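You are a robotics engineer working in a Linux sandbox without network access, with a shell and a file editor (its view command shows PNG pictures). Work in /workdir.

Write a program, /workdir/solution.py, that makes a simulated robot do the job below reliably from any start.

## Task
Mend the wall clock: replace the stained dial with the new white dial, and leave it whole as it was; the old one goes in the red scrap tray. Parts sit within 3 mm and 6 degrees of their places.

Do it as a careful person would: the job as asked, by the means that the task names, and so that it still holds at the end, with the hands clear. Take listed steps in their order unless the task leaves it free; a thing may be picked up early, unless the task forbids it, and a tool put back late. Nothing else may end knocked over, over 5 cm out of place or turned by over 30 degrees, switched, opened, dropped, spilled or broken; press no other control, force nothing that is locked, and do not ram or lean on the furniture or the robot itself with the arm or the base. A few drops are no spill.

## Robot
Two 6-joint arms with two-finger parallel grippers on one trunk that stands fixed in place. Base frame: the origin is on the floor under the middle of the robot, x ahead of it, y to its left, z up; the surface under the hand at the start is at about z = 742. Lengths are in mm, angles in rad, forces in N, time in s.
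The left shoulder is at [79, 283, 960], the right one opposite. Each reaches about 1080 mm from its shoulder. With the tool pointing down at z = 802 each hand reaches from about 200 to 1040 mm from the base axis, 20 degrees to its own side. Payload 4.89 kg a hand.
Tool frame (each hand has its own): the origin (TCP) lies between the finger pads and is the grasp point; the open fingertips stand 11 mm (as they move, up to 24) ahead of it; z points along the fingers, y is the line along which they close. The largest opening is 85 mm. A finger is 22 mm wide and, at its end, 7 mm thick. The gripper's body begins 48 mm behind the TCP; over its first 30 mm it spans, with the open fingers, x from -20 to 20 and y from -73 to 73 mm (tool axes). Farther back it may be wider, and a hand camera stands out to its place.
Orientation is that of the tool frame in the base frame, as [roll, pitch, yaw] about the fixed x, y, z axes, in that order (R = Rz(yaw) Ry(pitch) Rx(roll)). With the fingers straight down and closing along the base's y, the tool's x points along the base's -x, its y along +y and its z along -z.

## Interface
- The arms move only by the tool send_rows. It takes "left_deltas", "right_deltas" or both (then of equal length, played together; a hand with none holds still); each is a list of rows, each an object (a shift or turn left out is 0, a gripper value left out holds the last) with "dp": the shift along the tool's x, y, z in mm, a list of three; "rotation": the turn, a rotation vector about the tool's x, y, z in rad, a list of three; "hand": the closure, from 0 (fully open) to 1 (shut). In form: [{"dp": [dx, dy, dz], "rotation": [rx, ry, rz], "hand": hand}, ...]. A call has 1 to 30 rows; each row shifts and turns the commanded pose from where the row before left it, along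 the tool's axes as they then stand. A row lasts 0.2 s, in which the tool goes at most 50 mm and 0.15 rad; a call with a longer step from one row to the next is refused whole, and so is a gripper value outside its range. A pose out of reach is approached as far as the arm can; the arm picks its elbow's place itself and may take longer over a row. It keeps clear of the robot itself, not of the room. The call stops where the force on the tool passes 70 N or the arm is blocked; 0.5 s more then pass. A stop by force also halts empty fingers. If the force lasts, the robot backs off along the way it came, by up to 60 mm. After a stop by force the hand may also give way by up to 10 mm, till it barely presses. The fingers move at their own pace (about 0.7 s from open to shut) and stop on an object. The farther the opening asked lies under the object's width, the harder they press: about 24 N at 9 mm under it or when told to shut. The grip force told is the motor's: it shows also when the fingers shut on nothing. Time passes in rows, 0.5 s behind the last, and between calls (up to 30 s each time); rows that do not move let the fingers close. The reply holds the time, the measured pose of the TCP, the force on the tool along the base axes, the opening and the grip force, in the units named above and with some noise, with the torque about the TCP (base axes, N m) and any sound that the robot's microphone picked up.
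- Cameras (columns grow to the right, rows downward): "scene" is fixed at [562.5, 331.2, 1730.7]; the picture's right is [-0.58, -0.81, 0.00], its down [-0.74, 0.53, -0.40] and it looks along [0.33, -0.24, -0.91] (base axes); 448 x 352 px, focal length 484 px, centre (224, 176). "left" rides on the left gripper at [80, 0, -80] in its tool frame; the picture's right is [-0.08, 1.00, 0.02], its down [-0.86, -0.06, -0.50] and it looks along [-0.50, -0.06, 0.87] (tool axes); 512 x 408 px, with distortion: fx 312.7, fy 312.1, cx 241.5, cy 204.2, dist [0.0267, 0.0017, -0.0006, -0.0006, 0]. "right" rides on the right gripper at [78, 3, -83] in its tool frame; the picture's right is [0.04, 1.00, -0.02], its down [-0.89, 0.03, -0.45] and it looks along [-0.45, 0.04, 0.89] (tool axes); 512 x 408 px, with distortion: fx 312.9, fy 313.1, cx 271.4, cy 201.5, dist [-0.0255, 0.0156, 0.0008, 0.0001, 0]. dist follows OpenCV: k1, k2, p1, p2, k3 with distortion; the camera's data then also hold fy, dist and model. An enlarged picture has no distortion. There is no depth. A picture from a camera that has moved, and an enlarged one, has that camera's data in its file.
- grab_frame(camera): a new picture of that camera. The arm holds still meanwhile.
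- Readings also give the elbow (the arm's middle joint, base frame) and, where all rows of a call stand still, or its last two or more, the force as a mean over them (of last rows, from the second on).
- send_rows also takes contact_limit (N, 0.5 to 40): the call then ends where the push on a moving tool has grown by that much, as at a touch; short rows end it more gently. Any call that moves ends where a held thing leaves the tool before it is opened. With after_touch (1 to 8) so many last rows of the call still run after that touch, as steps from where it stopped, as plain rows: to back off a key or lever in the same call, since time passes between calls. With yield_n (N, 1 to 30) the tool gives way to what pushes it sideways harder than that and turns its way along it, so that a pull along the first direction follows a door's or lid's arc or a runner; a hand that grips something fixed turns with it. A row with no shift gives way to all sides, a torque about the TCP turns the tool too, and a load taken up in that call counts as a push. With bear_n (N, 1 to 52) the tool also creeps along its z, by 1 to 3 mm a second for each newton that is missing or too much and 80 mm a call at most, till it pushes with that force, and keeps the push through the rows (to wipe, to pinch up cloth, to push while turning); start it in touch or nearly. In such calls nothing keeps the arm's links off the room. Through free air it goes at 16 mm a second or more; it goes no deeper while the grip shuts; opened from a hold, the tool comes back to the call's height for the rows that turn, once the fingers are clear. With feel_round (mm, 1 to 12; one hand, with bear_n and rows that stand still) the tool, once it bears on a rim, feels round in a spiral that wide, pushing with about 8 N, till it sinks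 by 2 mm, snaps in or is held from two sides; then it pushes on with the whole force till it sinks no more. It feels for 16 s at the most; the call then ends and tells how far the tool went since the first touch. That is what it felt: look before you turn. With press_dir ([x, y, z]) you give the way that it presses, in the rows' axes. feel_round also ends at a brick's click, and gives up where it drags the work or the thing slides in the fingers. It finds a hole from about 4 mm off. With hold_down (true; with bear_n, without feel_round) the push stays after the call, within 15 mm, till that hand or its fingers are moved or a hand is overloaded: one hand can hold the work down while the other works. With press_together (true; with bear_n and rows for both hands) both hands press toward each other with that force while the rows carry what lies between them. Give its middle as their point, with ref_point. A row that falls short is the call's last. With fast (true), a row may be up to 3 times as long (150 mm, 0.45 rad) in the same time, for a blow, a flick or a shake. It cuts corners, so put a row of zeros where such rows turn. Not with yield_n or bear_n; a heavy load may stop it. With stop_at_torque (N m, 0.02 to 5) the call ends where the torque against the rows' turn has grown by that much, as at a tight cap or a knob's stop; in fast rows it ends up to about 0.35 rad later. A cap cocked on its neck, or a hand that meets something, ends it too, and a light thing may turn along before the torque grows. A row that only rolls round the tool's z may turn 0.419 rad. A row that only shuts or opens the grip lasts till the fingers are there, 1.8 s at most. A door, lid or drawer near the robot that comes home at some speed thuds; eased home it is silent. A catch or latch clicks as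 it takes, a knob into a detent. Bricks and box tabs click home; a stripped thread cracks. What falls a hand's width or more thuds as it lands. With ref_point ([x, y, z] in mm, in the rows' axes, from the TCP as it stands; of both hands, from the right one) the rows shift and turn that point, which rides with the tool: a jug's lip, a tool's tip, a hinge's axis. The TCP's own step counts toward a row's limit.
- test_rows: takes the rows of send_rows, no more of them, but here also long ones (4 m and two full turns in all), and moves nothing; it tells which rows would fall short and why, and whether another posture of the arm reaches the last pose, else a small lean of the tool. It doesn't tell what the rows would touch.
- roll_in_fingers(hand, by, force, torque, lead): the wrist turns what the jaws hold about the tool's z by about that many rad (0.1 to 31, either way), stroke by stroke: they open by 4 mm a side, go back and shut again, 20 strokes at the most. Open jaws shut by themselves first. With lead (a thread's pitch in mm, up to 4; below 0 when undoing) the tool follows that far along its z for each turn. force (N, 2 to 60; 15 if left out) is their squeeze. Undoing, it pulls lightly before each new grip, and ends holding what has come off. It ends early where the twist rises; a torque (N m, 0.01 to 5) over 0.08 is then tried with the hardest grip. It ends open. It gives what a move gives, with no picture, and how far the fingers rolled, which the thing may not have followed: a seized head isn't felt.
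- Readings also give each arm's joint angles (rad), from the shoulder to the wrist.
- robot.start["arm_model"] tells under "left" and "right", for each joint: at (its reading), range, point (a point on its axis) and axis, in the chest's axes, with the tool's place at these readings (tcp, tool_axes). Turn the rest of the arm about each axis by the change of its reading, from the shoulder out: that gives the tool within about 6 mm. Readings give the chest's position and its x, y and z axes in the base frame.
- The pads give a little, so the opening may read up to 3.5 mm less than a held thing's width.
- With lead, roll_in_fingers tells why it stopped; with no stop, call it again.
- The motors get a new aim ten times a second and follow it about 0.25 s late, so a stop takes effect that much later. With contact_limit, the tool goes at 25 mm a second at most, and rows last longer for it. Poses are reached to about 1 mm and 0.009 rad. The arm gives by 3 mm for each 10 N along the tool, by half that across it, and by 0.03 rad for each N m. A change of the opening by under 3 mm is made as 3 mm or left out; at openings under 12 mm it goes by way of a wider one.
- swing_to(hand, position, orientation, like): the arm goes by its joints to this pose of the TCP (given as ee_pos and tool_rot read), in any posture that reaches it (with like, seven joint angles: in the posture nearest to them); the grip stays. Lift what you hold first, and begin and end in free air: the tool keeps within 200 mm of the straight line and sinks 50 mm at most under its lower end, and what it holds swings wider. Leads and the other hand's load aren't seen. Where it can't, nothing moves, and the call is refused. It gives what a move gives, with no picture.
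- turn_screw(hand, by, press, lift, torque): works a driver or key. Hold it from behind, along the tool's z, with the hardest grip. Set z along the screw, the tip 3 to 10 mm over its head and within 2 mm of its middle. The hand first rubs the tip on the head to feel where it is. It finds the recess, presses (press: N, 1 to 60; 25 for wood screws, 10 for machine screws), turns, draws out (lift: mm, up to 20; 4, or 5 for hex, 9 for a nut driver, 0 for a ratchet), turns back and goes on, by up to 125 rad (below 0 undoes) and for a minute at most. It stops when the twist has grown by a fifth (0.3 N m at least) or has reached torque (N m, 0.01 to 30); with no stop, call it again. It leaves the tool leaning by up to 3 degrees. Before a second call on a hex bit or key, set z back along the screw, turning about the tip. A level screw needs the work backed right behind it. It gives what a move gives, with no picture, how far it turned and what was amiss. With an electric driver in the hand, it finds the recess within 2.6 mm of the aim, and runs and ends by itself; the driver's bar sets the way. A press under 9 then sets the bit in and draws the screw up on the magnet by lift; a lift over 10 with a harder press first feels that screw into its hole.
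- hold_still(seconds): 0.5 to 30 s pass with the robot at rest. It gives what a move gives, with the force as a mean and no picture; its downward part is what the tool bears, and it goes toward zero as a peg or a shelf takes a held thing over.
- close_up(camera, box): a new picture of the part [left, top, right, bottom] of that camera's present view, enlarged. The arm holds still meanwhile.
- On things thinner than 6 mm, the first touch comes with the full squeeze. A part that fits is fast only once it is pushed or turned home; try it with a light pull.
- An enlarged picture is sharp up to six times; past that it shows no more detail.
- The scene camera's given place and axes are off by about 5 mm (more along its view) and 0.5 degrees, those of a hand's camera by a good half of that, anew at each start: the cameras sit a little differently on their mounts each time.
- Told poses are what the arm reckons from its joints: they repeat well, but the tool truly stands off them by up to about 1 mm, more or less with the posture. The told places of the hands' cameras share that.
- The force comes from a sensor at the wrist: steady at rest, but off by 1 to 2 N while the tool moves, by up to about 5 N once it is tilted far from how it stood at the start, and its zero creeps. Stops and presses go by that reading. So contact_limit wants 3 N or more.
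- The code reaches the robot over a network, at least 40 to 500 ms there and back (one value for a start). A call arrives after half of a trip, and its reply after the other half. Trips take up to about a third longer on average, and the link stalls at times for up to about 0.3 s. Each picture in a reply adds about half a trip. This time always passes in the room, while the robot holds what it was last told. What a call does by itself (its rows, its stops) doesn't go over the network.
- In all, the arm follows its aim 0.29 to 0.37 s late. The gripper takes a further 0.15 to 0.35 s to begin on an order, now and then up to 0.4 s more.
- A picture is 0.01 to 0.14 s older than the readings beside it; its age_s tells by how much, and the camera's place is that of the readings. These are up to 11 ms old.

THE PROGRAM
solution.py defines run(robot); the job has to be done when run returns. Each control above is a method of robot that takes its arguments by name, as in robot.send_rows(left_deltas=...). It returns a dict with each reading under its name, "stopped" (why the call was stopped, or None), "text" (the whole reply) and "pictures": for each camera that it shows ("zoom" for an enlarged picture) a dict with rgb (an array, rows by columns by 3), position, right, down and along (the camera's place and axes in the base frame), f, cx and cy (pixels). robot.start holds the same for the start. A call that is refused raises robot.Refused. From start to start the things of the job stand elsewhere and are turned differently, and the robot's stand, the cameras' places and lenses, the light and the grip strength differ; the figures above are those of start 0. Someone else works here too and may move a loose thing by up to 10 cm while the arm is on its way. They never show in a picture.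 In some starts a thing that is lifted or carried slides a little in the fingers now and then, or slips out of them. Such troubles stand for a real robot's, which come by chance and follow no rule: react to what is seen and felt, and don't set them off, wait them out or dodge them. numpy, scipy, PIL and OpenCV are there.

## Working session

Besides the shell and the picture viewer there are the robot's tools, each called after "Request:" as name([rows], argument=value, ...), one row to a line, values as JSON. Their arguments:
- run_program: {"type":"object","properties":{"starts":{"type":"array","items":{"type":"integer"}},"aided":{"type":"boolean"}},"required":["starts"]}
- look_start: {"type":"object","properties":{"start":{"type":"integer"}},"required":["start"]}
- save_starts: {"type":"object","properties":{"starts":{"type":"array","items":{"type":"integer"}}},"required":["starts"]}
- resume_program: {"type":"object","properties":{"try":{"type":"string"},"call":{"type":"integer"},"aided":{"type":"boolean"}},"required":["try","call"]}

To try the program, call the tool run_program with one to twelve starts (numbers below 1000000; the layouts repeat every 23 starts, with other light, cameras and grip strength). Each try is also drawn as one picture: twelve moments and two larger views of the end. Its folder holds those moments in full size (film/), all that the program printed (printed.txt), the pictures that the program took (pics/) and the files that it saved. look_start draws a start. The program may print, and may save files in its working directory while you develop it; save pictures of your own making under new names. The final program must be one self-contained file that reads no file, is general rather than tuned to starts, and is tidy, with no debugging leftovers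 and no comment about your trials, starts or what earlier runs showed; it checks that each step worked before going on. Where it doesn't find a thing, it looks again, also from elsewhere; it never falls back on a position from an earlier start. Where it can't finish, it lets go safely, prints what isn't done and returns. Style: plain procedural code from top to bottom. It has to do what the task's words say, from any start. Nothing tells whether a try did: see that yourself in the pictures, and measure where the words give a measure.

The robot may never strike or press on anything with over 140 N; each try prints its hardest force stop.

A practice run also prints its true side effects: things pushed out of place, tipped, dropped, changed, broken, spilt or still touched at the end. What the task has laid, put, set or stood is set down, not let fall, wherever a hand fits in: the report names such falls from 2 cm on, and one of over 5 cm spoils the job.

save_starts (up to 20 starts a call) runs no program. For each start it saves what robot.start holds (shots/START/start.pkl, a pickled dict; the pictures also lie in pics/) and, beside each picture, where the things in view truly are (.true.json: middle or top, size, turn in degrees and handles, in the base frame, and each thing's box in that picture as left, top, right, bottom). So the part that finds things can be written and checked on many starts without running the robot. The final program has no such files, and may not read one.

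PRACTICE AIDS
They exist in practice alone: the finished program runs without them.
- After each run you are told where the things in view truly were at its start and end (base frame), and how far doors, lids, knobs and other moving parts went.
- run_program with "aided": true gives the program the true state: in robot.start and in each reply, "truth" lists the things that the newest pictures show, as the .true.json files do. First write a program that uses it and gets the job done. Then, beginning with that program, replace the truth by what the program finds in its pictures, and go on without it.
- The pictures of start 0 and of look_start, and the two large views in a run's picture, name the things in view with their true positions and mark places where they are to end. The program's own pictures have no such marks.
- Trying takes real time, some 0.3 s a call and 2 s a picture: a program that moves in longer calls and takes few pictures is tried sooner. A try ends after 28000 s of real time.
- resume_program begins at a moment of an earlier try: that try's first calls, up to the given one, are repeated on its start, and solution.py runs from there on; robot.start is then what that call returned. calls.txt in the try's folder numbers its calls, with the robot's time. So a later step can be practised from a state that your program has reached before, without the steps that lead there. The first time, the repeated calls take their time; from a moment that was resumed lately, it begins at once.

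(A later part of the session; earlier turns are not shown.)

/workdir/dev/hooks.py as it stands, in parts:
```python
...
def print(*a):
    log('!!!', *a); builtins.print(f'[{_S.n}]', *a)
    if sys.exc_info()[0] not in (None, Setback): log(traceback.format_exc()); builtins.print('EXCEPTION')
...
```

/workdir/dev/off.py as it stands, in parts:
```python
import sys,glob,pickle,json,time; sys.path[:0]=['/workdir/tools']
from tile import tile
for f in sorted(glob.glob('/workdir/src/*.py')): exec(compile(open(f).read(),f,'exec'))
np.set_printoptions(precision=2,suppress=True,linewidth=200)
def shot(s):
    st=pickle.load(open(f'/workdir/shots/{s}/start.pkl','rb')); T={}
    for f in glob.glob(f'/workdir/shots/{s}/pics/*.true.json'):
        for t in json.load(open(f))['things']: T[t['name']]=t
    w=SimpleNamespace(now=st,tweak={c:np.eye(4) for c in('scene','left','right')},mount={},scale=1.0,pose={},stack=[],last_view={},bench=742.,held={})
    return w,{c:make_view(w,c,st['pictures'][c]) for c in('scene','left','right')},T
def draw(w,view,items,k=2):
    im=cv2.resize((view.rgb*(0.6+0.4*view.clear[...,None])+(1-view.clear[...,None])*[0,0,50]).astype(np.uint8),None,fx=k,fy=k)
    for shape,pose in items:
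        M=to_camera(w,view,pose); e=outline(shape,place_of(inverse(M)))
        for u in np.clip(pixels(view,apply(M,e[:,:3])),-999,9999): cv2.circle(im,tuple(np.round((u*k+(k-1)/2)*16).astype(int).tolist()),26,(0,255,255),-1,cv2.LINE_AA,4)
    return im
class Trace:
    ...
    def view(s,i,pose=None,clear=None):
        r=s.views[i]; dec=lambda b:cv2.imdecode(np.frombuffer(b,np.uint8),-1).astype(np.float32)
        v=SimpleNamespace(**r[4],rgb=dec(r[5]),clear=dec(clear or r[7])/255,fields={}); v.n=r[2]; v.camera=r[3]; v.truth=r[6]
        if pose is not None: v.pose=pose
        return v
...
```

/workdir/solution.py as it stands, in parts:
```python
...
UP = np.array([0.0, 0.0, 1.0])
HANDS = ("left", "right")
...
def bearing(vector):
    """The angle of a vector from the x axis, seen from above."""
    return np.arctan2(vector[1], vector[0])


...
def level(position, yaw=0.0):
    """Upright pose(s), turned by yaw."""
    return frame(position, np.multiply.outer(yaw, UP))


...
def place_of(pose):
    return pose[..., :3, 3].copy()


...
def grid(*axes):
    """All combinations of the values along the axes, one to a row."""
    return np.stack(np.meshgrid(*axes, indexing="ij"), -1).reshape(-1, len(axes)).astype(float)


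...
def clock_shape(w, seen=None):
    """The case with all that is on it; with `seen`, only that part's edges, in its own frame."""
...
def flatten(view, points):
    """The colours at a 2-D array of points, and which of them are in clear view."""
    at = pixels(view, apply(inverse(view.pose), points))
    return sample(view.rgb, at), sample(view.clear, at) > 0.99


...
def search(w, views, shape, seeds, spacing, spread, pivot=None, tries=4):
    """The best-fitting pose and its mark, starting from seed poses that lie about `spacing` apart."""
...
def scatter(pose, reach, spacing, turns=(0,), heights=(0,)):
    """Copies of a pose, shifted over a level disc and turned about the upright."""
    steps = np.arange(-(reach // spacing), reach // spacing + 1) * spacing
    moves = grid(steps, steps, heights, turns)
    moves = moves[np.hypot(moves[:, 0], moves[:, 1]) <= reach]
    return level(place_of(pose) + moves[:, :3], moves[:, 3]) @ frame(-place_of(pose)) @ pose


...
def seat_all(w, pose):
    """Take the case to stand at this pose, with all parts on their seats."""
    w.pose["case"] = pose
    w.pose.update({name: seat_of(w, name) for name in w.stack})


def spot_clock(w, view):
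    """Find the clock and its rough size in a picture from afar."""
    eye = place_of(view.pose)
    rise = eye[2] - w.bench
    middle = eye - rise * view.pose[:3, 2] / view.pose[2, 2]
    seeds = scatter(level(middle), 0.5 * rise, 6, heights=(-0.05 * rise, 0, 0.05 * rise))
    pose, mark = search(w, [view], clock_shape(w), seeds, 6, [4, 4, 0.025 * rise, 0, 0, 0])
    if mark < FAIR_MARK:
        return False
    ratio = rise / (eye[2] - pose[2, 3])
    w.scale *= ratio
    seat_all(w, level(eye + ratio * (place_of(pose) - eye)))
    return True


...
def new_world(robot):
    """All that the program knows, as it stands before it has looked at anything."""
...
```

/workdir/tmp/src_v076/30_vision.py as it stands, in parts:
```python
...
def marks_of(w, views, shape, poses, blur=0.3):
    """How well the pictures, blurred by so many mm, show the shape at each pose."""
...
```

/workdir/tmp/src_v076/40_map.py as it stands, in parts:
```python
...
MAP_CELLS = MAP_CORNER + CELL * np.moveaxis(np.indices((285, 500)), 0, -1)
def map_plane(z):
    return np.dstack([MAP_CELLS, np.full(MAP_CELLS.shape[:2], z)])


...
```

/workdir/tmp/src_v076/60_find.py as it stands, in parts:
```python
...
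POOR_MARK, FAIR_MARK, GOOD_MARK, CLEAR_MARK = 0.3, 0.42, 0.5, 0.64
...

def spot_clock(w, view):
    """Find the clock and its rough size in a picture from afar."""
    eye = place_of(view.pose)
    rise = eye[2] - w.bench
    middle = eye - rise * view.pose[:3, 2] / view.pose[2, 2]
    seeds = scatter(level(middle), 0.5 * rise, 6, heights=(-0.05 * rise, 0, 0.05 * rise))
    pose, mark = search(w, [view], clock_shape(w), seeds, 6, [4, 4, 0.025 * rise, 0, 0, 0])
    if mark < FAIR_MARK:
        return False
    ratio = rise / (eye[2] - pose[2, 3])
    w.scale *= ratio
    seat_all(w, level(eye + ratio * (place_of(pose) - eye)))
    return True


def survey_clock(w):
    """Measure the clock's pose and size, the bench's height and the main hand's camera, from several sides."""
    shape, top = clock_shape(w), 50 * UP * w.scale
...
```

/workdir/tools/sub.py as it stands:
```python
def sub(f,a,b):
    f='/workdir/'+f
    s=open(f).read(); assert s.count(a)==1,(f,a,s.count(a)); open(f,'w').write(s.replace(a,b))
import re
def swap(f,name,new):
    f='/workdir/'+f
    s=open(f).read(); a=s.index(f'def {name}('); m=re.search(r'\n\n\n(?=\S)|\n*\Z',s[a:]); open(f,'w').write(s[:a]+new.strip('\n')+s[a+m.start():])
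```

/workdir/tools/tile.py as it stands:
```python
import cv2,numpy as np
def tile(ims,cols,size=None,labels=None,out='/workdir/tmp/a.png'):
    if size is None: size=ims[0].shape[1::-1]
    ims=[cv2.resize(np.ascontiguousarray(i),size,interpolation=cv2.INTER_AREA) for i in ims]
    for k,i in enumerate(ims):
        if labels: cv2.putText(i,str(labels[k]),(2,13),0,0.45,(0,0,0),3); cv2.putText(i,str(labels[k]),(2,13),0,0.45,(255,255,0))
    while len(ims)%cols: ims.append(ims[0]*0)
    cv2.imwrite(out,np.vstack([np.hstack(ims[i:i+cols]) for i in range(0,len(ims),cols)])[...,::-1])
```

Request:
save_starts(starts=[1019,1020,1021,1022,1023,1024,1025,1026,1027,1028,1029,1030,1031,1032,1033,196,174,191,203,133])

```text
shots/1019: start.pkl, pics/000_scene.true.json, pics/000_right.true.json, pics/000_left.true.json
shots/1020: start.pkl, pics/000_scene.true.json, pics/000_right.true.json, pics/000_left.true.json
shots/1021: start.pkl, pics/000_scene.true.json, pics/000_right.true.json, pics/000_left.true.json
shots/1022: start.pkl, pics/000_scene.true.json, pics/000_right.true.json, pics/000_left.true.json
shots/1023: start.pkl, pics/000_scene.true.json, pics/000_right.true.json, pics/000_left.true.json
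shots/1024: start.pkl, pics/000_scene.true.json, pics/000_right.true.json, pics/000_left.true.json
shots/1025: start.pkl, pics/000_scene.true.json, pics/000_right.true.json, pics/000_left.true.json
shots/1026: start.pkl, pics/000_scene.true.json, pics/000_right.true.json, pics/000_left.true.json
shots/1027: start.pkl, pics/000_scene.true.json, pics/000_right.true.json, pics/000_left.true.json
shots/1028: start.pkl, pics/000_scene.true.json, pics/000_right.true.json, pics/000_left.true.json
shots/1029: start.pkl, pics/000_scene.true.json, pics/000_right.true.json, pics/000_left.true.json
shots/1030: start.pkl, pics/000_scene.true.json, pics/000_right.true.json, pics/000_left.true.json
shots/1031: start.pkl, pics/000_scene.true.json, pics/000_right.true.json, pics/000_left.true.json
shots/1032: start.pkl, pics/000_scene.true.json, pics/000_right.true.json, pics/000_left.true.json
shots/1033: start.pkl, pics/000_scene.true.json, pics/000_right.true.json, pics/000_left.true.json
shots/196: start.pkl, pics/000_scene.true.json, pics/000_right.true.json, pics/000_left.true.json
shots/174: start.pkl, pics/000_scene.true.json, pics/000_right.true.json, pics/000_left.true.json
shots/191: start.pkl, pics/000_scene.true.json, pics/000_right.true.json, pics/000_left.true.json
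shots/203: start.pkl, pics/000_scene.true.json, pics/000_right.true.json, pics/000_left.true.json
shots/133: start.pkl, pics/000_scene.true.json, pics/000_right.true.json, pics/000_left.true.json
```

Request:
save_starts(starts=[1034,1035,1036,1037,1038,1039,1040,1041,1042,1043,1044,1045,1046,1047,1048,1049,1050,1051,1052,1053])

```text
shots/1034: start.pkl, pics/000_scene.true.json, pics/000_right.true.json, pics/000_left.true.json
shots/1035: start.pkl, pics/000_scene.true.json, pics/000_right.true.json, pics/000_left.true.json
shots/1036: start.pkl, pics/000_scene.true.json, pics/000_right.true.json, pics/000_left.true.json
shots/1037: start.pkl, pics/000_scene.true.json, pics/000_right.true.json, pics/000_left.true.json
shots/1038: start.pkl, pics/000_scene.true.json, pics/000_right.true.json, pics/000_left.true.json
shots/1039: start.pkl, pics/000_scene.true.json, pics/000_right.true.json, pics/000_left.true.json
shots/1040: start.pkl, pics/000_scene.true.json, pics/000_right.true.json, pics/000_left.true.json
shots/1041: start.pkl, pics/000_scene.true.json, pics/000_right.true.json, pics/000_left.true.json
shots/1042: start.pkl, pics/000_scene.true.json, pics/000_right.true.json, pics/000_left.true.json
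shots/1043: start.pkl, pics/000_scene.true.json, pics/000_right.true.json, pics/000_left.true.json
shots/1044: start.pkl, pics/000_scene.true.json, pics/000_right.true.json, pics/000_left.true.json
shots/1045: start.pkl, pics/000_scene.true.json, pics/000_right.true.json, pics/000_left.true.json
shots/1046: start.pkl, pics/000_scene.true.json, pics/000_right.true.json, pics/000_left.true.json
shots/1047: start.pkl, pics/000_scene.true.json, pics/000_right.true.json, pics/000_left.true.json
shots/1048: start.pkl, pics/000_scene.true.json, pics/000_right.true.json, pics/000_left.true.json
shots/1049: start.pkl, pics/000_scene.true.json, pics/000_right.true.json, pics/000_left.true.json
shots/1050: start.pkl, pics/000_scene.true.json, pics/000_right.true.json, pics/000_left.true.json
shots/1051: start.pkl, pics/000_scene.true.json, pics/000_right.true.json, pics/000_left.true.json
shots/1052: start.pkl, pics/000_scene.true.json, pics/000_right.true.json, pics/000_left.true.json
shots/1053: start.pkl, pics/000_scene.true.json, pics/000_right.true.json, pics/000_left.true.json
```

Request:
save_starts(starts=[1054,1055,1056,1057,1058,1059,1060,1061,1062,1063,1064,1065,1066,1067,1068,1069,1070,1071,1072,1073])

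```text
shots/1054: start.pkl, pics/000_scene.true.json, pics/000_right.true.json, pics/000_left.true.json
shots/1055: start.pkl, pics/000_scene.true.json, pics/000_right.true.json, pics/000_left.true.json
shots/1056: start.pkl, pics/000_scene.true.json, pics/000_right.true.json, pics/000_left.true.json
shots/1057: start.pkl, pics/000_scene.true.json, pics/000_right.true.json, pics/000_left.true.json
shots/1058: start.pkl, pics/000_scene.true.json, pics/000_right.true.json, pics/000_left.true.json
shots/1059: start.pkl, pics/000_scene.true.json, pics/000_right.true.json, pics/000_left.true.json
shots/1060: start.pkl, pics/000_scene.true.json, pics/000_right.true.json, pics/000_left.true.json
shots/1061: start.pkl, pics/000_scene.true.json, pics/000_right.true.json, pics/000_left.true.json
shots/1062: start.pkl, pics/000_scene.true.json, pics/000_right.true.json, pics/000_left.true.json
shots/1063: start.pkl, pics/000_scene.true.json, pics/000_right.true.json, pics/000_left.true.json
shots/1064: start.pkl, pics/000_scene.true.json, pics/000_right.true.json, pics/000_left.true.json
shots/1065: start.pkl, pics/000_scene.true.json, pics/000_right.true.json, pics/000_left.true.json
shots/1066: start.pkl, pics/000_scene.true.json, pics/000_right.true.json, pics/000_left.true.json
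shots/1067: start.pkl, pics/000_scene.true.json, pics/000_right.true.json, pics/000_left.true.json
shots/1068: start.pkl, pics/000_scene.true.json, pics/000_right.true.json, pics/000_left.true.json
shots/1069: start.pkl, pics/000_scene.true.json, pics/000_right.true.json, pics/000_left.true.json
shots/1070: start.pkl, pics/000_scene.true.json, pics/000_right.true.json, pics/000_left.true.json
shots/1071: start.pkl, pics/000_scene.true.json, pics/000_right.true.json, pics/000_left.true.json
shots/1072: start.pkl, pics/000_scene.true.json, pics/000_right.true.json, pics/000_left.true.json
shots/1073: start.pkl, pics/000_scene.true.json, pics/000_right.true.json, pics/000_left.true.json
```

Request:
save_starts(starts=[1074,1075,1076,1077,1078,1079,1080,1081,1082,1083,1084,1085,1086,1087,1088,1089,1090,1091,1092,1093])

```text
shots/1074: start.pkl, pics/000_scene.true.json, pics/000_right.true.json, pics/000_left.true.json
shots/1075: start.pkl, pics/000_scene.true.json, pics/000_right.true.json, pics/000_left.true.json
shots/1076: start.pkl, pics/000_scene.true.json, pics/000_right.true.json, pics/000_left.true.json
shots/1077: start.pkl, pics/000_scene.true.json, pics/000_right.true.json, pics/000_left.true.json
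shots/1078: start.pkl, pics/000_scene.true.json, pics/000_right.true.json, pics/000_left.true.json
shots/1079: start.pkl, pics/000_scene.true.json, pics/000_right.true.json, pics/000_left.true.json
shots/1080: start.pkl, pics/000_scene.true.json, pics/000_right.true.json, pics/000_left.true.json
shots/1081: start.pkl, pics/000_scene.true.json, pics/000_right.true.json, pics/000_left.true.json
shots/1082: start.pkl, pics/000_scene.true.json, pics/000_right.true.json, pics/000_left.true.json
shots/1083: start.pkl, pics/000_scene.true.json, pics/000_right.true.json, pics/000_left.true.json
shots/1084: start.pkl, pics/000_scene.true.json, pics/000_right.true.json, pics/000_left.true.json
shots/1085: start.pkl, pics/000_scene.true.json, pics/000_right.true.json, pics/000_left.true.json
shots/1086: start.pkl, pics/000_scene.true.json, pics/000_right.true.json, pics/000_left.true.json
shots/1087: start.pkl, pics/000_scene.true.json, pics/000_right.true.json, pics/000_left.true.json
shots/1088: start.pkl, pics/000_scene.true.json, pics/000_right.true.json, pics/000_left.true.json
shots/1089: start.pkl, pics/000_scene.true.json, pics/000_right.true.json, pics/000_left.true.json
shots/1090: start.pkl, pics/000_scene.true.json, pics/000_right.true.json, pics/000_left.true.json
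shots/1091: start.pkl, pics/000_scene.true.json, pics/000_right.true.json, pics/000_left.true.json
shots/1092: start.pkl, pics/000_scene.true.json, pics/000_right.true.json, pics/000_left.true.json
shots/1093: start.pkl, pics/000_scene.true.json, pics/000_right.true.json, pics/000_left.true.json
```

Request:
save_starts(starts=[1094,1095,1096,1097,1098,1099,1100,1101,1102,1103,1104,1105,1106,1107,1108,1109,1110,1111,1112,1113])

```text
shots/1094: start.pkl, pics/000_scene.true.json, pics/000_right.true.json, pics/000_left.true.json
shots/1095: start.pkl, pics/000_scene.true.json, pics/000_right.true.json, pics/000_left.true.json
shots/1096: start.pkl, pics/000_scene.true.json, pics/000_right.true.json, pics/000_left.true.json
shots/1097: start.pkl, pics/000_scene.true.json, pics/000_right.true.json, pics/000_left.true.json
shots/1098: start.pkl, pics/000_scene.true.json, pics/000_right.true.json, pics/000_left.true.json
shots/1099: start.pkl, pics/000_scene.true.json, pics/000_right.true.json, pics/000_left.true.json
shots/1100: start.pkl, pics/000_scene.true.json, pics/000_right.true.json, pics/000_left.true.json
shots/1101: start.pkl, pics/000_scene.true.json, pics/000_right.true.json, pics/000_left.true.json
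shots/1102: start.pkl, pics/000_scene.true.json, pics/000_right.true.json, pics/000_left.true.json
shots/1103: start.pkl, pics/000_scene.true.json, pics/000_right.true.json, pics/000_left.true.json
shots/1104: start.pkl, pics/000_scene.true.json, pics/000_right.true.json, pics/000_left.true.json
shots/1105: start.pkl, pics/000_scene.true.json, pics/000_right.true.json, pics/000_left.true.json
shots/1106: start.pkl, pics/000_scene.true.json, pics/000_right.true.json, pics/000_left.true.json
shots/1107: start.pkl, pics/000_scene.true.json, pics/000_right.true.json, pics/000_left.true.json
shots/1108: start.pkl, pics/000_scene.true.json, pics/000_right.true.json, pics/000_left.true.json
shots/1109: start.pkl, pics/000_scene.true.json, pics/000_right.true.json, pics/000_left.true.json
shots/1110: start.pkl, pics/000_scene.true.json, pics/000_right.true.json, pics/000_left.true.json
shots/1111: start.pkl, pics/000_scene.true.json, pics/000_right.true.json, pics/000_left.true.json
shots/1112: start.pkl, pics/000_scene.true.json, pics/000_right.true.json, pics/000_left.true.json
shots/1113: start.pkl, pics/000_scene.true.json, pics/000_right.true.json, pics/000_left.true.json
```

Request:
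save_starts(starts=[1114,1115,1116,1117,1118,1119,1120,1121,1122,1123,1124,1125,1126,1127,1128,1129,1130,1131,1132,1133])

```text
shots/1114: start.pkl, pics/000_scene.true.json, pics/000_right.true.json, pics/000_left.true.json
shots/1115: start.pkl, pics/000_scene.true.json, pics/000_right.true.json, pics/000_left.true.json
shots/1116: start.pkl, pics/000_scene.true.json, pics/000_right.true.json, pics/000_left.true.json
shots/1117: start.pkl, pics/000_scene.true.json, pics/000_right.true.json, pics/000_left.true.json
shots/1118: start.pkl, pics/000_scene.true.json, pics/000_right.true.json, pics/000_left.true.json
shots/1119: start.pkl, pics/000_scene.true.json, pics/000_right.true.json, pics/000_left.true.json
shots/1120: start.pkl, pics/000_scene.true.json, pics/000_right.true.json, pics/000_left.true.json
shots/1121: start.pkl, pics/000_scene.true.json, pics/000_right.true.json, pics/000_left.true.json
shots/1122: start.pkl, pics/000_scene.true.json, pics/000_right.true.json, pics/000_left.true.json
shots/1123: start.pkl, pics/000_scene.true.json, pics/000_right.true.json, pics/000_left.true.json
shots/1124: start.pkl, pics/000_scene.true.json, pics/000_right.true.json, pics/000_left.true.json
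shots/1125: start.pkl, pics/000_scene.true.json, pics/000_right.true.json, pics/000_left.true.json
shots/1126: start.pkl, pics/000_scene.true.json, pics/000_right.true.json, pics/000_left.true.json
shots/1127: start.pkl, pics/000_scene.true.json, pics/000_right.true.json, pics/000_left.true.json
shots/1128: start.pkl, pics/000_scene.true.json, pics/000_right.true.json, pics/000_left.true.json
shots/1129: start.pkl, pics/000_scene.true.json, pics/000_right.true.json, pics/000_left.true.json
shots/1130: start.pkl, pics/000_scene.true.json, pics/000_right.true.json, pics/000_left.true.json
shots/1131: start.pkl, pics/000_scene.true.json, pics/000_right.true.json, pics/000_left.true.json
shots/1132: start.pkl, pics/000_scene.true.json, pics/000_right.true.json, pics/000_left.true.json
shots/1133: start.pkl, pics/000_scene.true.json, pics/000_right.true.json, pics/000_left.true.json
```

```bash
cd /workdir; sed -n '330,373p;633,637p;650,683p' solution.py; python3 - <<'E'
import glob,json,re,numpy as np
D={}
for f in glob.glob('shots/*/pics/000_scene.json'):
    s=int(re.search(r'(?:start|shots/)(\d+)',f).group(1)); D[s]=json.load(open(f))
R=sorted((round(float(np.degrees(np.arcsin(-d['along'][2])))),s,np.round(d['position']).astype(int).tolist()) for s,d in D.items())
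print(len(R),[r for r in R if r[0]<62])
E
cat dev/m1.py
```

```text
def in_sight(w, view, pose, edges):
    """The share of these edges that lies in the clear part of the picture."""
    return flatten(view, apply(pose, edges[:, :3] * w.scale)[None])[1].mean()


def flatten(view, points):
    """The colours at a 2-D array of points, and which of them are in clear view."""
    at = pixels(view, apply(inverse(view.pose), points))
    return sample(view.rgb, at), sample(view.clear, at) > 0.99


# ---------------------------------------------------------------- matching shapes to pictures

def edge_field(view, blur):
    """The edge direction (as a doubled angle) at each pixel, of length 1 where the edge is distinct."""
    blur = 2 ** (round(2 * np.log2(max(blur, 0.7))) / 2)
    if blur not in view.fields:
        smooth = cv2.GaussianBlur(view.rgb, (0, 0), max(0.6, 0.5 * blur))
        gy, gx = np.gradient(smooth, axis=(0, 1))
        tensor = np.dstack([(gx * gx - gy * gy).sum(2), (2 * gx * gy).sum(2), (gx * gx + gy * gy).sum(2)])
        tensor = cv2.GaussianBlur(tensor, (0, 0), 0.8 * blur)
        view.fields[blur] = tensor[..., :2] / (tensor[..., 2:] + np.float32(6 / max(1, blur) ** 1.5))
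    return view.fields[blur]


def agreement(view, shape, poses, blur):
    """How well (up to 1) the picture's edges run along the shape's, for poses in the camera's frame."""
    marks = np.zeros(len(poses))
    field = edge_field(view, blur) * view.clear[..., None]
    eyes = -np.einsum("kij,ki->kj", poses[:, :3, :3], poses[:, :3, 3]) / (poses[:, :3, 0] ** 2).sum(1)[:, None]
    _, group = np.unique(np.round(unit(eyes) * 5) @ [1, 16, 256], return_inverse=True)
    for members in np.split(np.argsort(group, kind="stable"), np.cumsum(np.bincount(group))[:-1]):
        edges = outline(shape, eyes[members[0]]).astype(np.float32)
        edges = edges[::1 + (len(edges) // 100 if len(poses) > 50 else 0)]
        for chunk in np.array_split(members, 1 + len(members) // 2000):
            pose = poses[chunk].astype(np.float32)
            points, tangents = apply(pose, edges[:, :3]), edges[:, 3:6] @ np.swapaxes(pose[:, :3, :3], 1, 2)
            at = pixels(view, points)
            dx, dy = (tangents[..., k] * points[..., 2] - points[..., k] * tangents[..., 2] for k in (0, 1))
            found = sample(field, at)
            along = (found[..., 0] * (dy * dy - dx * dx) - found[..., 1] * 2 * dx * dy) / (dx * dx + dy * dy + 1e-9)
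            marks[chunk] = along.sum(1) / np.maximum(sample(view.clear, at).sum(1), shape.share * max(len(edges), 20))
    return marks

def known_ground(w):
    """The cells that the clock, its parts and the tray cover."""
    return ndimage.binary_fill_holes(terrain(w, ["clutter"]) > w.bench)


def parking_places(w, name, turns, count=60):
    """Free places on the bench to set a part down, with a cost for each."""
    room = CELL * ndimage.distance_transform_edt(~ndimage.binary_fill_holes(terrain(w, [name]) > w.bench))
    spots = grid(MAP_CELLS[::3, 0, 0], MAP_CELLS[0, ::3, 1], [w.bench], yaw_of(w.pose[name]) + np.array(turns))
    poses = level(spots[:, :3], spots[:, 3])
    middles, radii, _ = bulk_of(w, name, poses)
    gap = (map_value(room, middles) - radii).min(1)
    front, wall = inside_border(w.front, spots), inside_border(w.wall, spots)
    reach = np.min([np.linalg.norm(spots[:, :2] - w.shoulder[hand][:2], axis=1)
                    for hand in (HANDS if name in DIALS else [w.main])], axis=0)
    away = apart(poses, w.pose["case"])
    costs = (away / 200 + np.maximum(0, away - 360) / 50 + np.maximum(0, (55 if name in SMALL else 30) - gap) / 15
             + np.maximum(0, 95 - front) / 20 + np.maximum(0, reach - 860) / 30 + np.maximum(0, 240 - wall) / 60)
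    costs[(gap < 6) | (front < 45) | (wall < radii[0] + 40)] = np.inf
    for spot in w.bad_spots:
        costs += np.where(apart(poses, spot) < 40, np.inf, np.maximum(0, 120 - apart(poses, spot)) / 100)
    chosen = []
    while len(chosen) < count and np.isfinite(costs.min()):
        best = costs.argmin()
        chosen.append((poses[best], costs[best]))
        costs[(apart(poses, poses[best]) < 30) & (spots[:, 3] == spots[best, 3])] = np.inf
    if not chosen:
        raise Setback(f"there is no room on the bench for the {name}")
    return tuple(map(np.array, zip(*chosen)))


# ---------------------------------------------------------------- moving the arms

TOOL_LENGTH, WRIST_LINK, WRIST_OFFSET = 242.0, 100.0, 134.0
LONGEST_SPAN, WIDEST_ROLL = 813.0, 2.95
SIDE = {"left": 1, "right": -1}
OTHER = {"left": "right", "right": "left"}
FINGERS_DOWN = frame(turn=(np.pi, 0, 0))

230 [(14, 211, [446, -672, 1081]), (19, 1041, [383, -706, 1139]), (21, 1098, [92, -993, 1283]), (29, 52, [294, -545, 1265]), (34, 196, [242, -608, 1358]), (34, 1125, [592, -529, 1354]), (36, 1113, [690, -490, 1360]), (37, 174, [636, -628, 1352]), (37, 191, [588, -555, 1382]), (38, 1002, [693, -637, 1390]), (38, 1064, [447, -579, 1382]), (41, 203, [115, -852, 1439]), (42, 133, [479, -657, 1478]), (46, 1018, [350, -682, 1777]), (47, 73, [491, -451, 1579]), (47, 1096, [806, -307, 1489]), (51, 107, [644, -730, 2170]), (53, 1045, [759, -285, 1579]), (53, 1059, [597, -449, 1586]), (55, 1124, [552, -196, 1623]), (58, 1039, [557, -298, 1686])]
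from off import *
import os
from multiprocessing import Pool
def one(s):
    w0,V,T=shot(s); w=new_world(SimpleNamespace(start=w0.now)); w.mount=w0.mount; seat_all(w,np.eye(4))
    ok=spot_clock(w,V['scene']); e=np.linalg.norm(place_of(w.pose['case'])[:2]-T['cream bezel']['centre'][:2])
    w=world(s); w.last_view={}; pickle.dump(w,open(f'/workdir/tmp/w{s}.pkl','wb'))
    return s,f"{s}:{'' if ok and e<40 else 'NOCLOCK'}{'' if 'tray' in w.pose else 'NOTRAY'} {np.degrees(bearing(w.front[0])):.0f}/{w.front[1]:.0f}/{-w.wall[1]:.0f}/c{inside_border(w.wall,place_of(w.pose['case'])):.0f}/s{inside_border(w.wall,w.shoulder['left']):.0f}"
if __name__=='__main__':
    S=sorted(map(int,sys.argv[1:] or os.listdir('/workdir/shots')))
    R=dict(Pool(2).map(one,S))
    for k in range(23):
        if any(s%23==k for s in S): print('  '.join(R[s] for s in S if s%23==k))
```

```bash
cd /workdir && python3 - <<'E'
import sys,glob; sys.path.insert(0,'/workdir/tools')
from sub import *
def where(n): return [f[9:] for f in glob.glob('/workdir/src/*.py') if f'def {n}(' in open(f).read()][0]
sub(where('spot_clock'),'''    middle = eye - rise * view.pose[:3, 2] / view.pose[2, 2]
    seeds = scatter(level(middle), 0.5 * rise, 6, heights=(-0.05 * rise, 0, 0.05 * rise))
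    pose, mark = search(w, [view], clock_shape(w), seeds, 6, [4, 4, 0.025 * rise, 0, 0, 0])
''','''    spots = grid(np.arange(300, 1050, 6), np.arange(-800, 800, 6), w.bench + rise * np.array([-0.05, 0, 0.05]))
    spots = spots[flatten(view, spots.reshape(250, -1, 3) + 50 * UP)[1].ravel() & (np.hypot(*spots.T[:2]) < 1050)]
    if not len(spots):
        return False
    pose, mark = search(w, [view], clock_shape(w), level(spots), 6, [4, 4, 0.025 * rise, 0, 0, 0])
''')
E
sed -n '53,57p;97,100p;246,285p' solution.py; cat > dev/m2.py <<'E'
import sys; sys.path.insert(0,'/workdir/dev')
from off import *
import os
from multiprocessing import Pool
_search=search
def search(*a,**k):
    global LAST
    LAST=_search(*a,**k); return LAST
def one(s):
    w0,V,T=shot(s); w=new_world(SimpleNamespace(start=w0.now)); w.mount=w0.mount; seat_all(w,np.eye(4)); t=time.time()
    ok=spot_clock(w,V['scene']); c=np.array(T['cream bezel']['centre']); e=np.linalg.norm(place_of(w.pose['case'])[:2]-c[:2])
    hb=bearing(sum(w0.now[h+'_ee_pos'] for h in HANDS))
    return s,int(np.degrees(np.arcsin(-V['scene'].pose[2,2]))),ok,round(float(LAST[1]),2),int(e),round(float(w.scale-T['cream bezel']['size'][0]/174),3),round(float(bearing(c)),2),round(float(hb),2),round(time.time()-t,1)
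if __name__=='__main__':
    S=sorted(map(int,sys.argv[1:] or os.listdir('/workdir/shots')))
    R=Pool(2).map(one,S); pickle.dump(R,open('/workdir/tmp/m2.pkl','wb'))
    for r in sorted(R,key=lambda r:r[1]):
        if r[1]<43 or r[3]<0.55 or r[4]>35: print(r)
    A=np.array(R,float); print(len(R),'marks',np.percentile(A[:,3],[0,5,50,100]),'err',np.percentile(A[:,4],[50,95,100]),'bearing diff',np.percentile(A[:,6]-A[:,7],[0,5,50,95,100]),'t',A[:,8].max())
E
timeout 570 python3 dev/m2.py
```

```text
def level(position, yaw=0.0):
    """Upright pose(s), turned by yaw."""
    return frame(position, np.multiply.outer(yaw, UP))


def grid(*axes):
    """All combinations of the values along the axes, one to a row."""
    return np.stack(np.meshgrid(*axes, indexing="ij"), -1).reshape(-1, len(axes)).astype(float)

def pixels(view, points):
    """Picture coordinates of points given in the camera's frame."""
    depth = np.maximum(points[..., 2], 1.0)
    x, y = points[..., 0] / depth, points[..., 1] / depth
    if view.dist is not None:
        k1, k2, p1, p2, k3 = (float(k) for k in view.dist)
        r2 = np.minimum(x * x + y * y, 2.0)
        k = 1 + r2 * (k1 + r2 * (k2 + r2 * k3))
        x, y = x * k + 2 * p1 * x * y + p2 * (r2 + 2 * x * x), y * k + 2 * p2 * x * y + p1 * (r2 + 2 * y * y)
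    return np.stack([view.cx - 0.5 + view.fx * x, view.cy - 0.5 + view.fy * y], -1)


def sample(image, at):
    """The image's values at a 2-D array of picture coordinates."""
    if not at.size:
        return np.zeros(at.shape[:-1] + image.shape[2:], np.float32)
    at = np.clip(at, -1e4, 1e4).astype(np.float32)
    return cv2.remap(image, at[..., 0], at[..., 1], cv2.INTER_LINEAR)


def make_view(w, camera, picture):
    """A picture with its camera's corrected pose and a mask of what the fingers leave clear."""
    told = frame(picture["position"])
    told[:3, :3] = np.column_stack([picture["right"], picture["down"], picture["along"]])
    rgb = np.asarray(picture["rgb"], np.float32)
    view = SimpleNamespace(rgb=rgb, told=told, pose=told @ w.tweak[camera], dist=picture.get("dist"), fields={},
                           fx=picture["f"], fy=picture.get("fy", picture["f"]), cx=picture["cx"], cy=picture["cy"],
                           clear=np.pad(np.ones(np.subtract(rgb.shape[:2], 6), np.float32), 3))
    if camera in HANDS:
        view.tool = told @ inverse(w.mount.setdefault(camera, inverse(tool_pose(w, camera)) @ told))
        half, tip = w.now[camera + "_finger_gap"] / 2, tip_length(w.now[camera + "_finger_gap"])
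        blocks = (grid((-11, 11.5), (half - 0.5, half + 7.5), (tip - 1.5, tip - 40)),
                  np.vstack([grid((-8, 9), (half + 6, half + 13), (tip - 5,)),
                             grid((-10, 11), (half + 6, half + 16), (tip - 45,))]),
                  np.vstack([grid((-19, 19), (half + 4, half + 32), (tip - 42,)), grid((-19, 19), (8, 70), (-62,))]))
        for block in blocks:
            for side in (1, -1):
                corners = pixels(view, apply(inverse(view.pose) @ view.tool, block * [1, side, 1]))
                cv2.fillConvexPoly(view.clear, cv2.convexHull(np.round(corners).astype(np.int32)), 0)
    return viewmultiprocessing.pool.RemoteTraceback: 
"""
Traceback (most recent call last):
  File "/workdir/dev/m2.py", line 11, in one
    ok=spot_clock(w,V['scene']); c=np.array(T['cream bezel']['centre']); e=np.linalg.norm(place_of(w.pose['case'])[:2]-c[:2])
  File "/workdir/src/60_find.py", line 31, in spot_clock
    spots = spots[flatten(view, spots.reshape(250, -1, 3) + 50 * UP)[1].ravel() & (np.hypot(*spots.T[:2]) < 1050)]
                                ~~~~~~~~~~~~~^^^^^^^^^^^^
ValueError: cannot reshape array of size 300375 into shape (250,newaxis,3)
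"""

The above exception was the direct cause of the following exception:

Traceback (most recent call last):
  File "/workdir/dev/m2.py", line 16, in <module>
    R=Pool(2).map(one,S); pickle.dump(R,open('/workdir/tmp/m2.pkl','wb'))
ValueError: cannot reshape array of size 300375 into shape (250,newaxis,3)
```

```bash
cd /workdir && python3 - <<'E'
import sys,glob; sys.path.insert(0,'/workdir/tools')
from sub import *
swap('src/60_find.py','spot_clock','''
def spot_clock(w, view):
    """Find the clock and its rough size in a picture from afar, anywhere within the arms' reach."""
    eye, plane = place_of(view.pose), map_plane(w.bench)
    rise = eye[2] - w.bench
    spots = plane[flatten(view, plane)[1] & (np.abs(np.linalg.norm(MAP_CELLS, axis=2) - 775) < 275)][::2]
    if not len(spots):
        return False
    seeds = level(np.vstack([eye + share * (spots - eye) for share in (0.95, 1, 1.05)]))
    pose, mark = search(w, [view], clock_shape(w), seeds, 6, [4, 4, 0.025 * rise, 0, 0, 0])
    if mark < FAIR_MARK:
        return False
    ratio = rise / (eye[2] - pose[2, 3])
    w.scale *= ratio
    seat_all(w, level(eye + ratio * (place_of(pose) - eye)))
    return True
''')
E
timeout 575 python3 dev/m2.py
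```

```text
multiprocessing.pool.RemoteTraceback: 
"""
Traceback (most recent call last):
  File "/workdir/dev/m2.py", line 12, in one
    hb=bearing(sum(w0.now[h+'_ee_pos'] for h in HANDS))
               ~~~^^^^^^^^^^^^^^^^^^^^^^^^^^^^^^^^^^^^
TypeError: unsupported operand type(s) for +: 'int' and 'list'
"""

The above exception was the direct cause of the following exception:

Traceback (most recent call last):
  File "/workdir/dev/m2.py", line 16, in <module>
    R=Pool(2).map(one,S); pickle.dump(R,open('/workdir/tmp/m2.pkl','wb'))
TypeError: unsupported operand type(s) for +: 'int' and 'list'
```

```bash
cd /workdir && sed -i "s/sum(w0.now\[h+'_ee_pos'\]/sum(np.array(w0.now[h+'_ee_pos'])/" dev/m2.py && python3 dev/m2.py 211 0 && timeout 560 python3 dev/m2.py
```

```text
multiprocessing.pool.RemoteTraceback: 
"""
Traceback (most recent call last):
  File "/workdir/dev/m2.py", line 13, in one
    return s,int(np.degrees(np.arcsin(-V['scene'].pose[2,2]))),ok,round(float(LAST[1]),2),int(e),round(float(w.scale-T['cream bezel']['size'][0]/174),3),round(float(bearing(c)),2),round(float(hb),2),round(time.time()-t,1)
                                                                              ^^^^
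NameError: name 'LAST' is not defined
"""

The above exception was the direct cause of the following exception:

Traceback (most recent call last):
  File "/workdir/dev/m2.py", line 16, in <module>
    R=Pool(2).map(one,S); pickle.dump(R,open('/workdir/tmp/m2.pkl','wb'))
NameError: name 'LAST' is not defined
```

```bash
cd /workdir && sed -i "s/^def one(s):/import off; off.search=search\ndef one(s):/" dev/m2.py && python3 dev/m2.py 211 0 2>&1 | tail -4 && timeout 560 python3 dev/m2.py 2>&1 | tail -40
```

```text
(211, 14, True, 0.47, 279, -0.069, 0.15, 0.3, 0.5)
(0, 66, True, 0.53, 7, 0.008, 0.05, 0.16, 0.4)
2 marks [0.47 0.47 0.5  0.53] err [143.  265.4 279. ] bearing diff [-0.15 -0.15 -0.13 -0.11 -0.11] t 0.5
(19, 73, True, 0.49, 12, -0.011, -0.49, -0.55, 0.5)
(45, 73, True, 0.54, 13, -0.008, 0.09, 0.12, 0.5)
(58, 73, True, 0.52, 9, 0.006, -0.01, -0.03, 0.5)
(65, 73, True, 0.5, 16, -0.001, -0.49, -0.41, 0.5)
(1033, 73, True, 0.53, 15, 0.007, 0.26, 0.36, 0.5)
(1038, 73, True, 0.51, 7, -0.004, 0.16, 0.31, 0.5)
(1055, 73, True, 0.54, 3, 0.01, 0.31, 0.36, 0.5)
(1056, 73, True, 0.53, 9, -0.002, 0.26, 0.33, 0.4)
(1100, 73, True, 0.52, 4, -0.003, -0.49, -0.49, 0.5)
(2, 74, True, 0.52, 7, 0.013, -0.06, -0.05, 0.5)
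(22, 74, True, 0.5, 7, -0.008, 0.09, 0.23, 0.4)
(26, 74, True, 0.54, 4, -0.011, 0.16, 0.24, 0.5)
(1030, 74, True, 0.52, 5, 0.009, -0.05, -0.01, 0.4)
(12, 75, True, 0.52, 8, -0.002, -0.02, 0.07, 0.4)
(46, 75, True, 0.52, 3, 0.002, 0.05, 0.13, 0.5)
(49, 75, True, 0.5, 13, -0.014, 0.16, 0.21, 0.5)
(108, 75, True, 0.52, 13, 0.011, -0.28, -0.24, 0.5)
(111, 75, True, 0.52, 10, 0.002, -0.49, -0.4, 0.5)
(1028, 75, True, 0.53, 7, -0.01, -0.27, -0.28, 0.6)
(1058, 75, True, 0.54, 12, -0.0, 0.05, 0.2, 0.5)
(1076, 75, True, 0.54, 9, 0.013, -0.05, 0.01, 0.6)
(1079, 75, True, 0.54, 12, -0.007, 0.26, 0.28, 0.5)
(1080, 75, True, 0.53, 7, -0.013, 0.09, 0.17, 0.5)
(1083, 75, True, 0.52, 7, -0.002, -0.06, 0.0, 0.5)
(1093, 75, True, 0.52, 11, -0.007, -0.02, 0.11, 0.5)
(20, 76, True, 0.54, 16, 0.007, 0.31, 0.38, 0.5)
(47, 76, True, 0.53, 3, -0.011, 0.18, 0.09, 0.5)
(68, 76, True, 0.54, 12, -0.016, 0.09, 0.08, 0.4)
(1024, 76, True, 0.53, 10, -0.007, -0.01, -0.01, 0.4)
(1054, 76, True, 0.53, 14, -0.008, -0.49, -0.51, 0.5)
(1102, 76, True, 0.51, 6, 0.002, 0.26, 0.35, 0.5)
(1120, 76, True, 0.51, 12, -0.004, -0.28, -0.19, 0.7)
(1119, 77, True, 0.51, 6, 0.009, 0.51, 0.69, 0.6)
(1005, 78, True, 0.5, 9, -0.004, -0.28, -0.26, 0.5)
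(1050, 78, True, 0.52, 9, 0.01, 0.51, 0.44, 0.5)
(1074, 78, True, 0.53, 8, -0.001, -0.27, -0.3, 0.6)
(1128, 78, True, 0.54, 7, -0.002, 0.18, 0.19, 0.6)
(15, 80, True, 0.54, 12, -0.002, 0.51, 0.45, 0.5)
(70, 80, True, 0.52, 9, -0.007, 0.18, 0.16, 0.5)
230 marks [0.38 0.47 0.53 0.69] err [  7.  17. 850.] bearing diff [-0.2  -0.16 -0.08  0.07  0.14] t 0.8
```

```bash
cd /workdir && cat > dev/m3.py <<'E'
import sys; sys.path.insert(0,'/workdir/dev')
from off import *
R=pickle.load(open('/workdir/tmp/m2.pkl','rb')); ims=[];L=[]
for r in sorted(R,key=lambda r:r[1]):
    if r[1]<40 or r[3]<0.46 or r[4]>35:
        w0,V,T=shot(r[0]); w=new_world(SimpleNamespace(start=w0.now)); w.mount=w0.mount; seat_all(w,np.eye(4)); v=V['scene']
        spot_clock(w,v); im=draw(w,v,[(clock_shape(w),w.pose['case'])],1)
        w.scale=T['cream bezel']['size'][0]/174; seat_all(w,level((*T['cream bezel']['centre'][:2],T['clock case']['foot_top_z'][0])))
        p,m=search(w,[v],clock_shape(w),scatter(w.pose['case'],40,4,heights=(-12,0,12)),4,[3,3,6,0,0,0])
        print(r[:6],'true mark %.2f coarse %.2f'%(m,marks_of(w,[v],clock_shape(w),p[None],3.6)[0]),(place_of(p)-place_of(w.pose['case'])).round())
        if r[4]>35 or r[1]<30: ims.append(im); L.append(r[0])
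tile(ims,3,None,L)
E
python3 dev/m3.py
```

```text
(211, 14, True, 0.47, 279, -0.069) true mark 0.53 coarse 0.54 [-3.  8. -1.]
(1041, 18, True, 0.48, 24, -0.005) true mark 0.48 coarse 0.48 [ -1. -21.   9.]
(1098, 21, True, 0.45, 5, -0.002) true mark 0.45 coarse 0.46 [-19. -15.  14.]
(52, 28, True, 0.51, 19, -0.009) true mark 0.51 coarse 0.49 [ -4. -11.   5.]
(196, 33, True, 0.46, 8, 0.001) true mark 0.46 coarse 0.45 [11.  3. -1.]
(1125, 33, True, 0.5, 7, -0.0) true mark 0.50 coarse 0.48 [ 4.  9. -2.]
(1113, 35, True, 0.56, 10, -0.004) true mark 0.56 coarse 0.53 [-5. -9. -6.]
(174, 36, True, 0.51, 4, -0.003) true mark 0.51 coarse 0.49 [-4. -1.  3.]
(191, 36, True, 0.51, 10, -0.01) true mark 0.51 coarse 0.49 [11.  2. -6.]
(1002, 38, True, 0.55, 9, 0.014) true mark 0.54 coarse 0.51 [-8.  3.  7.]
(1064, 38, False, 0.41, 812, 0.017) true mark 0.41 coarse 0.38 [ 3. -5.  6.]
(1018, 46, True, 0.42, 19, 0.005) true mark 0.42 coarse 0.38 [-10. -11.   6.]
(1096, 47, True, 0.45, 3, 0.003) true mark 0.45 coarse 0.45 [-1. -6.  6.]
(107, 51, True, 0.45, 7, -0.005) true mark 0.45 coarse 0.44 [3. 3. 7.]
(1124, 55, False, 0.38, 773, 0.057) true mark 0.38 coarse 0.37 [-1. -3.  1.]
(1039, 57, False, 0.39, 850, -0.063) true mark 0.39 coarse 0.38 [-4.  4. -9.]
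(1027, 68, False, 0.4, 724, 0.0) true mark 0.29 coarse 0.31 [ 2. -8. -7.]
```

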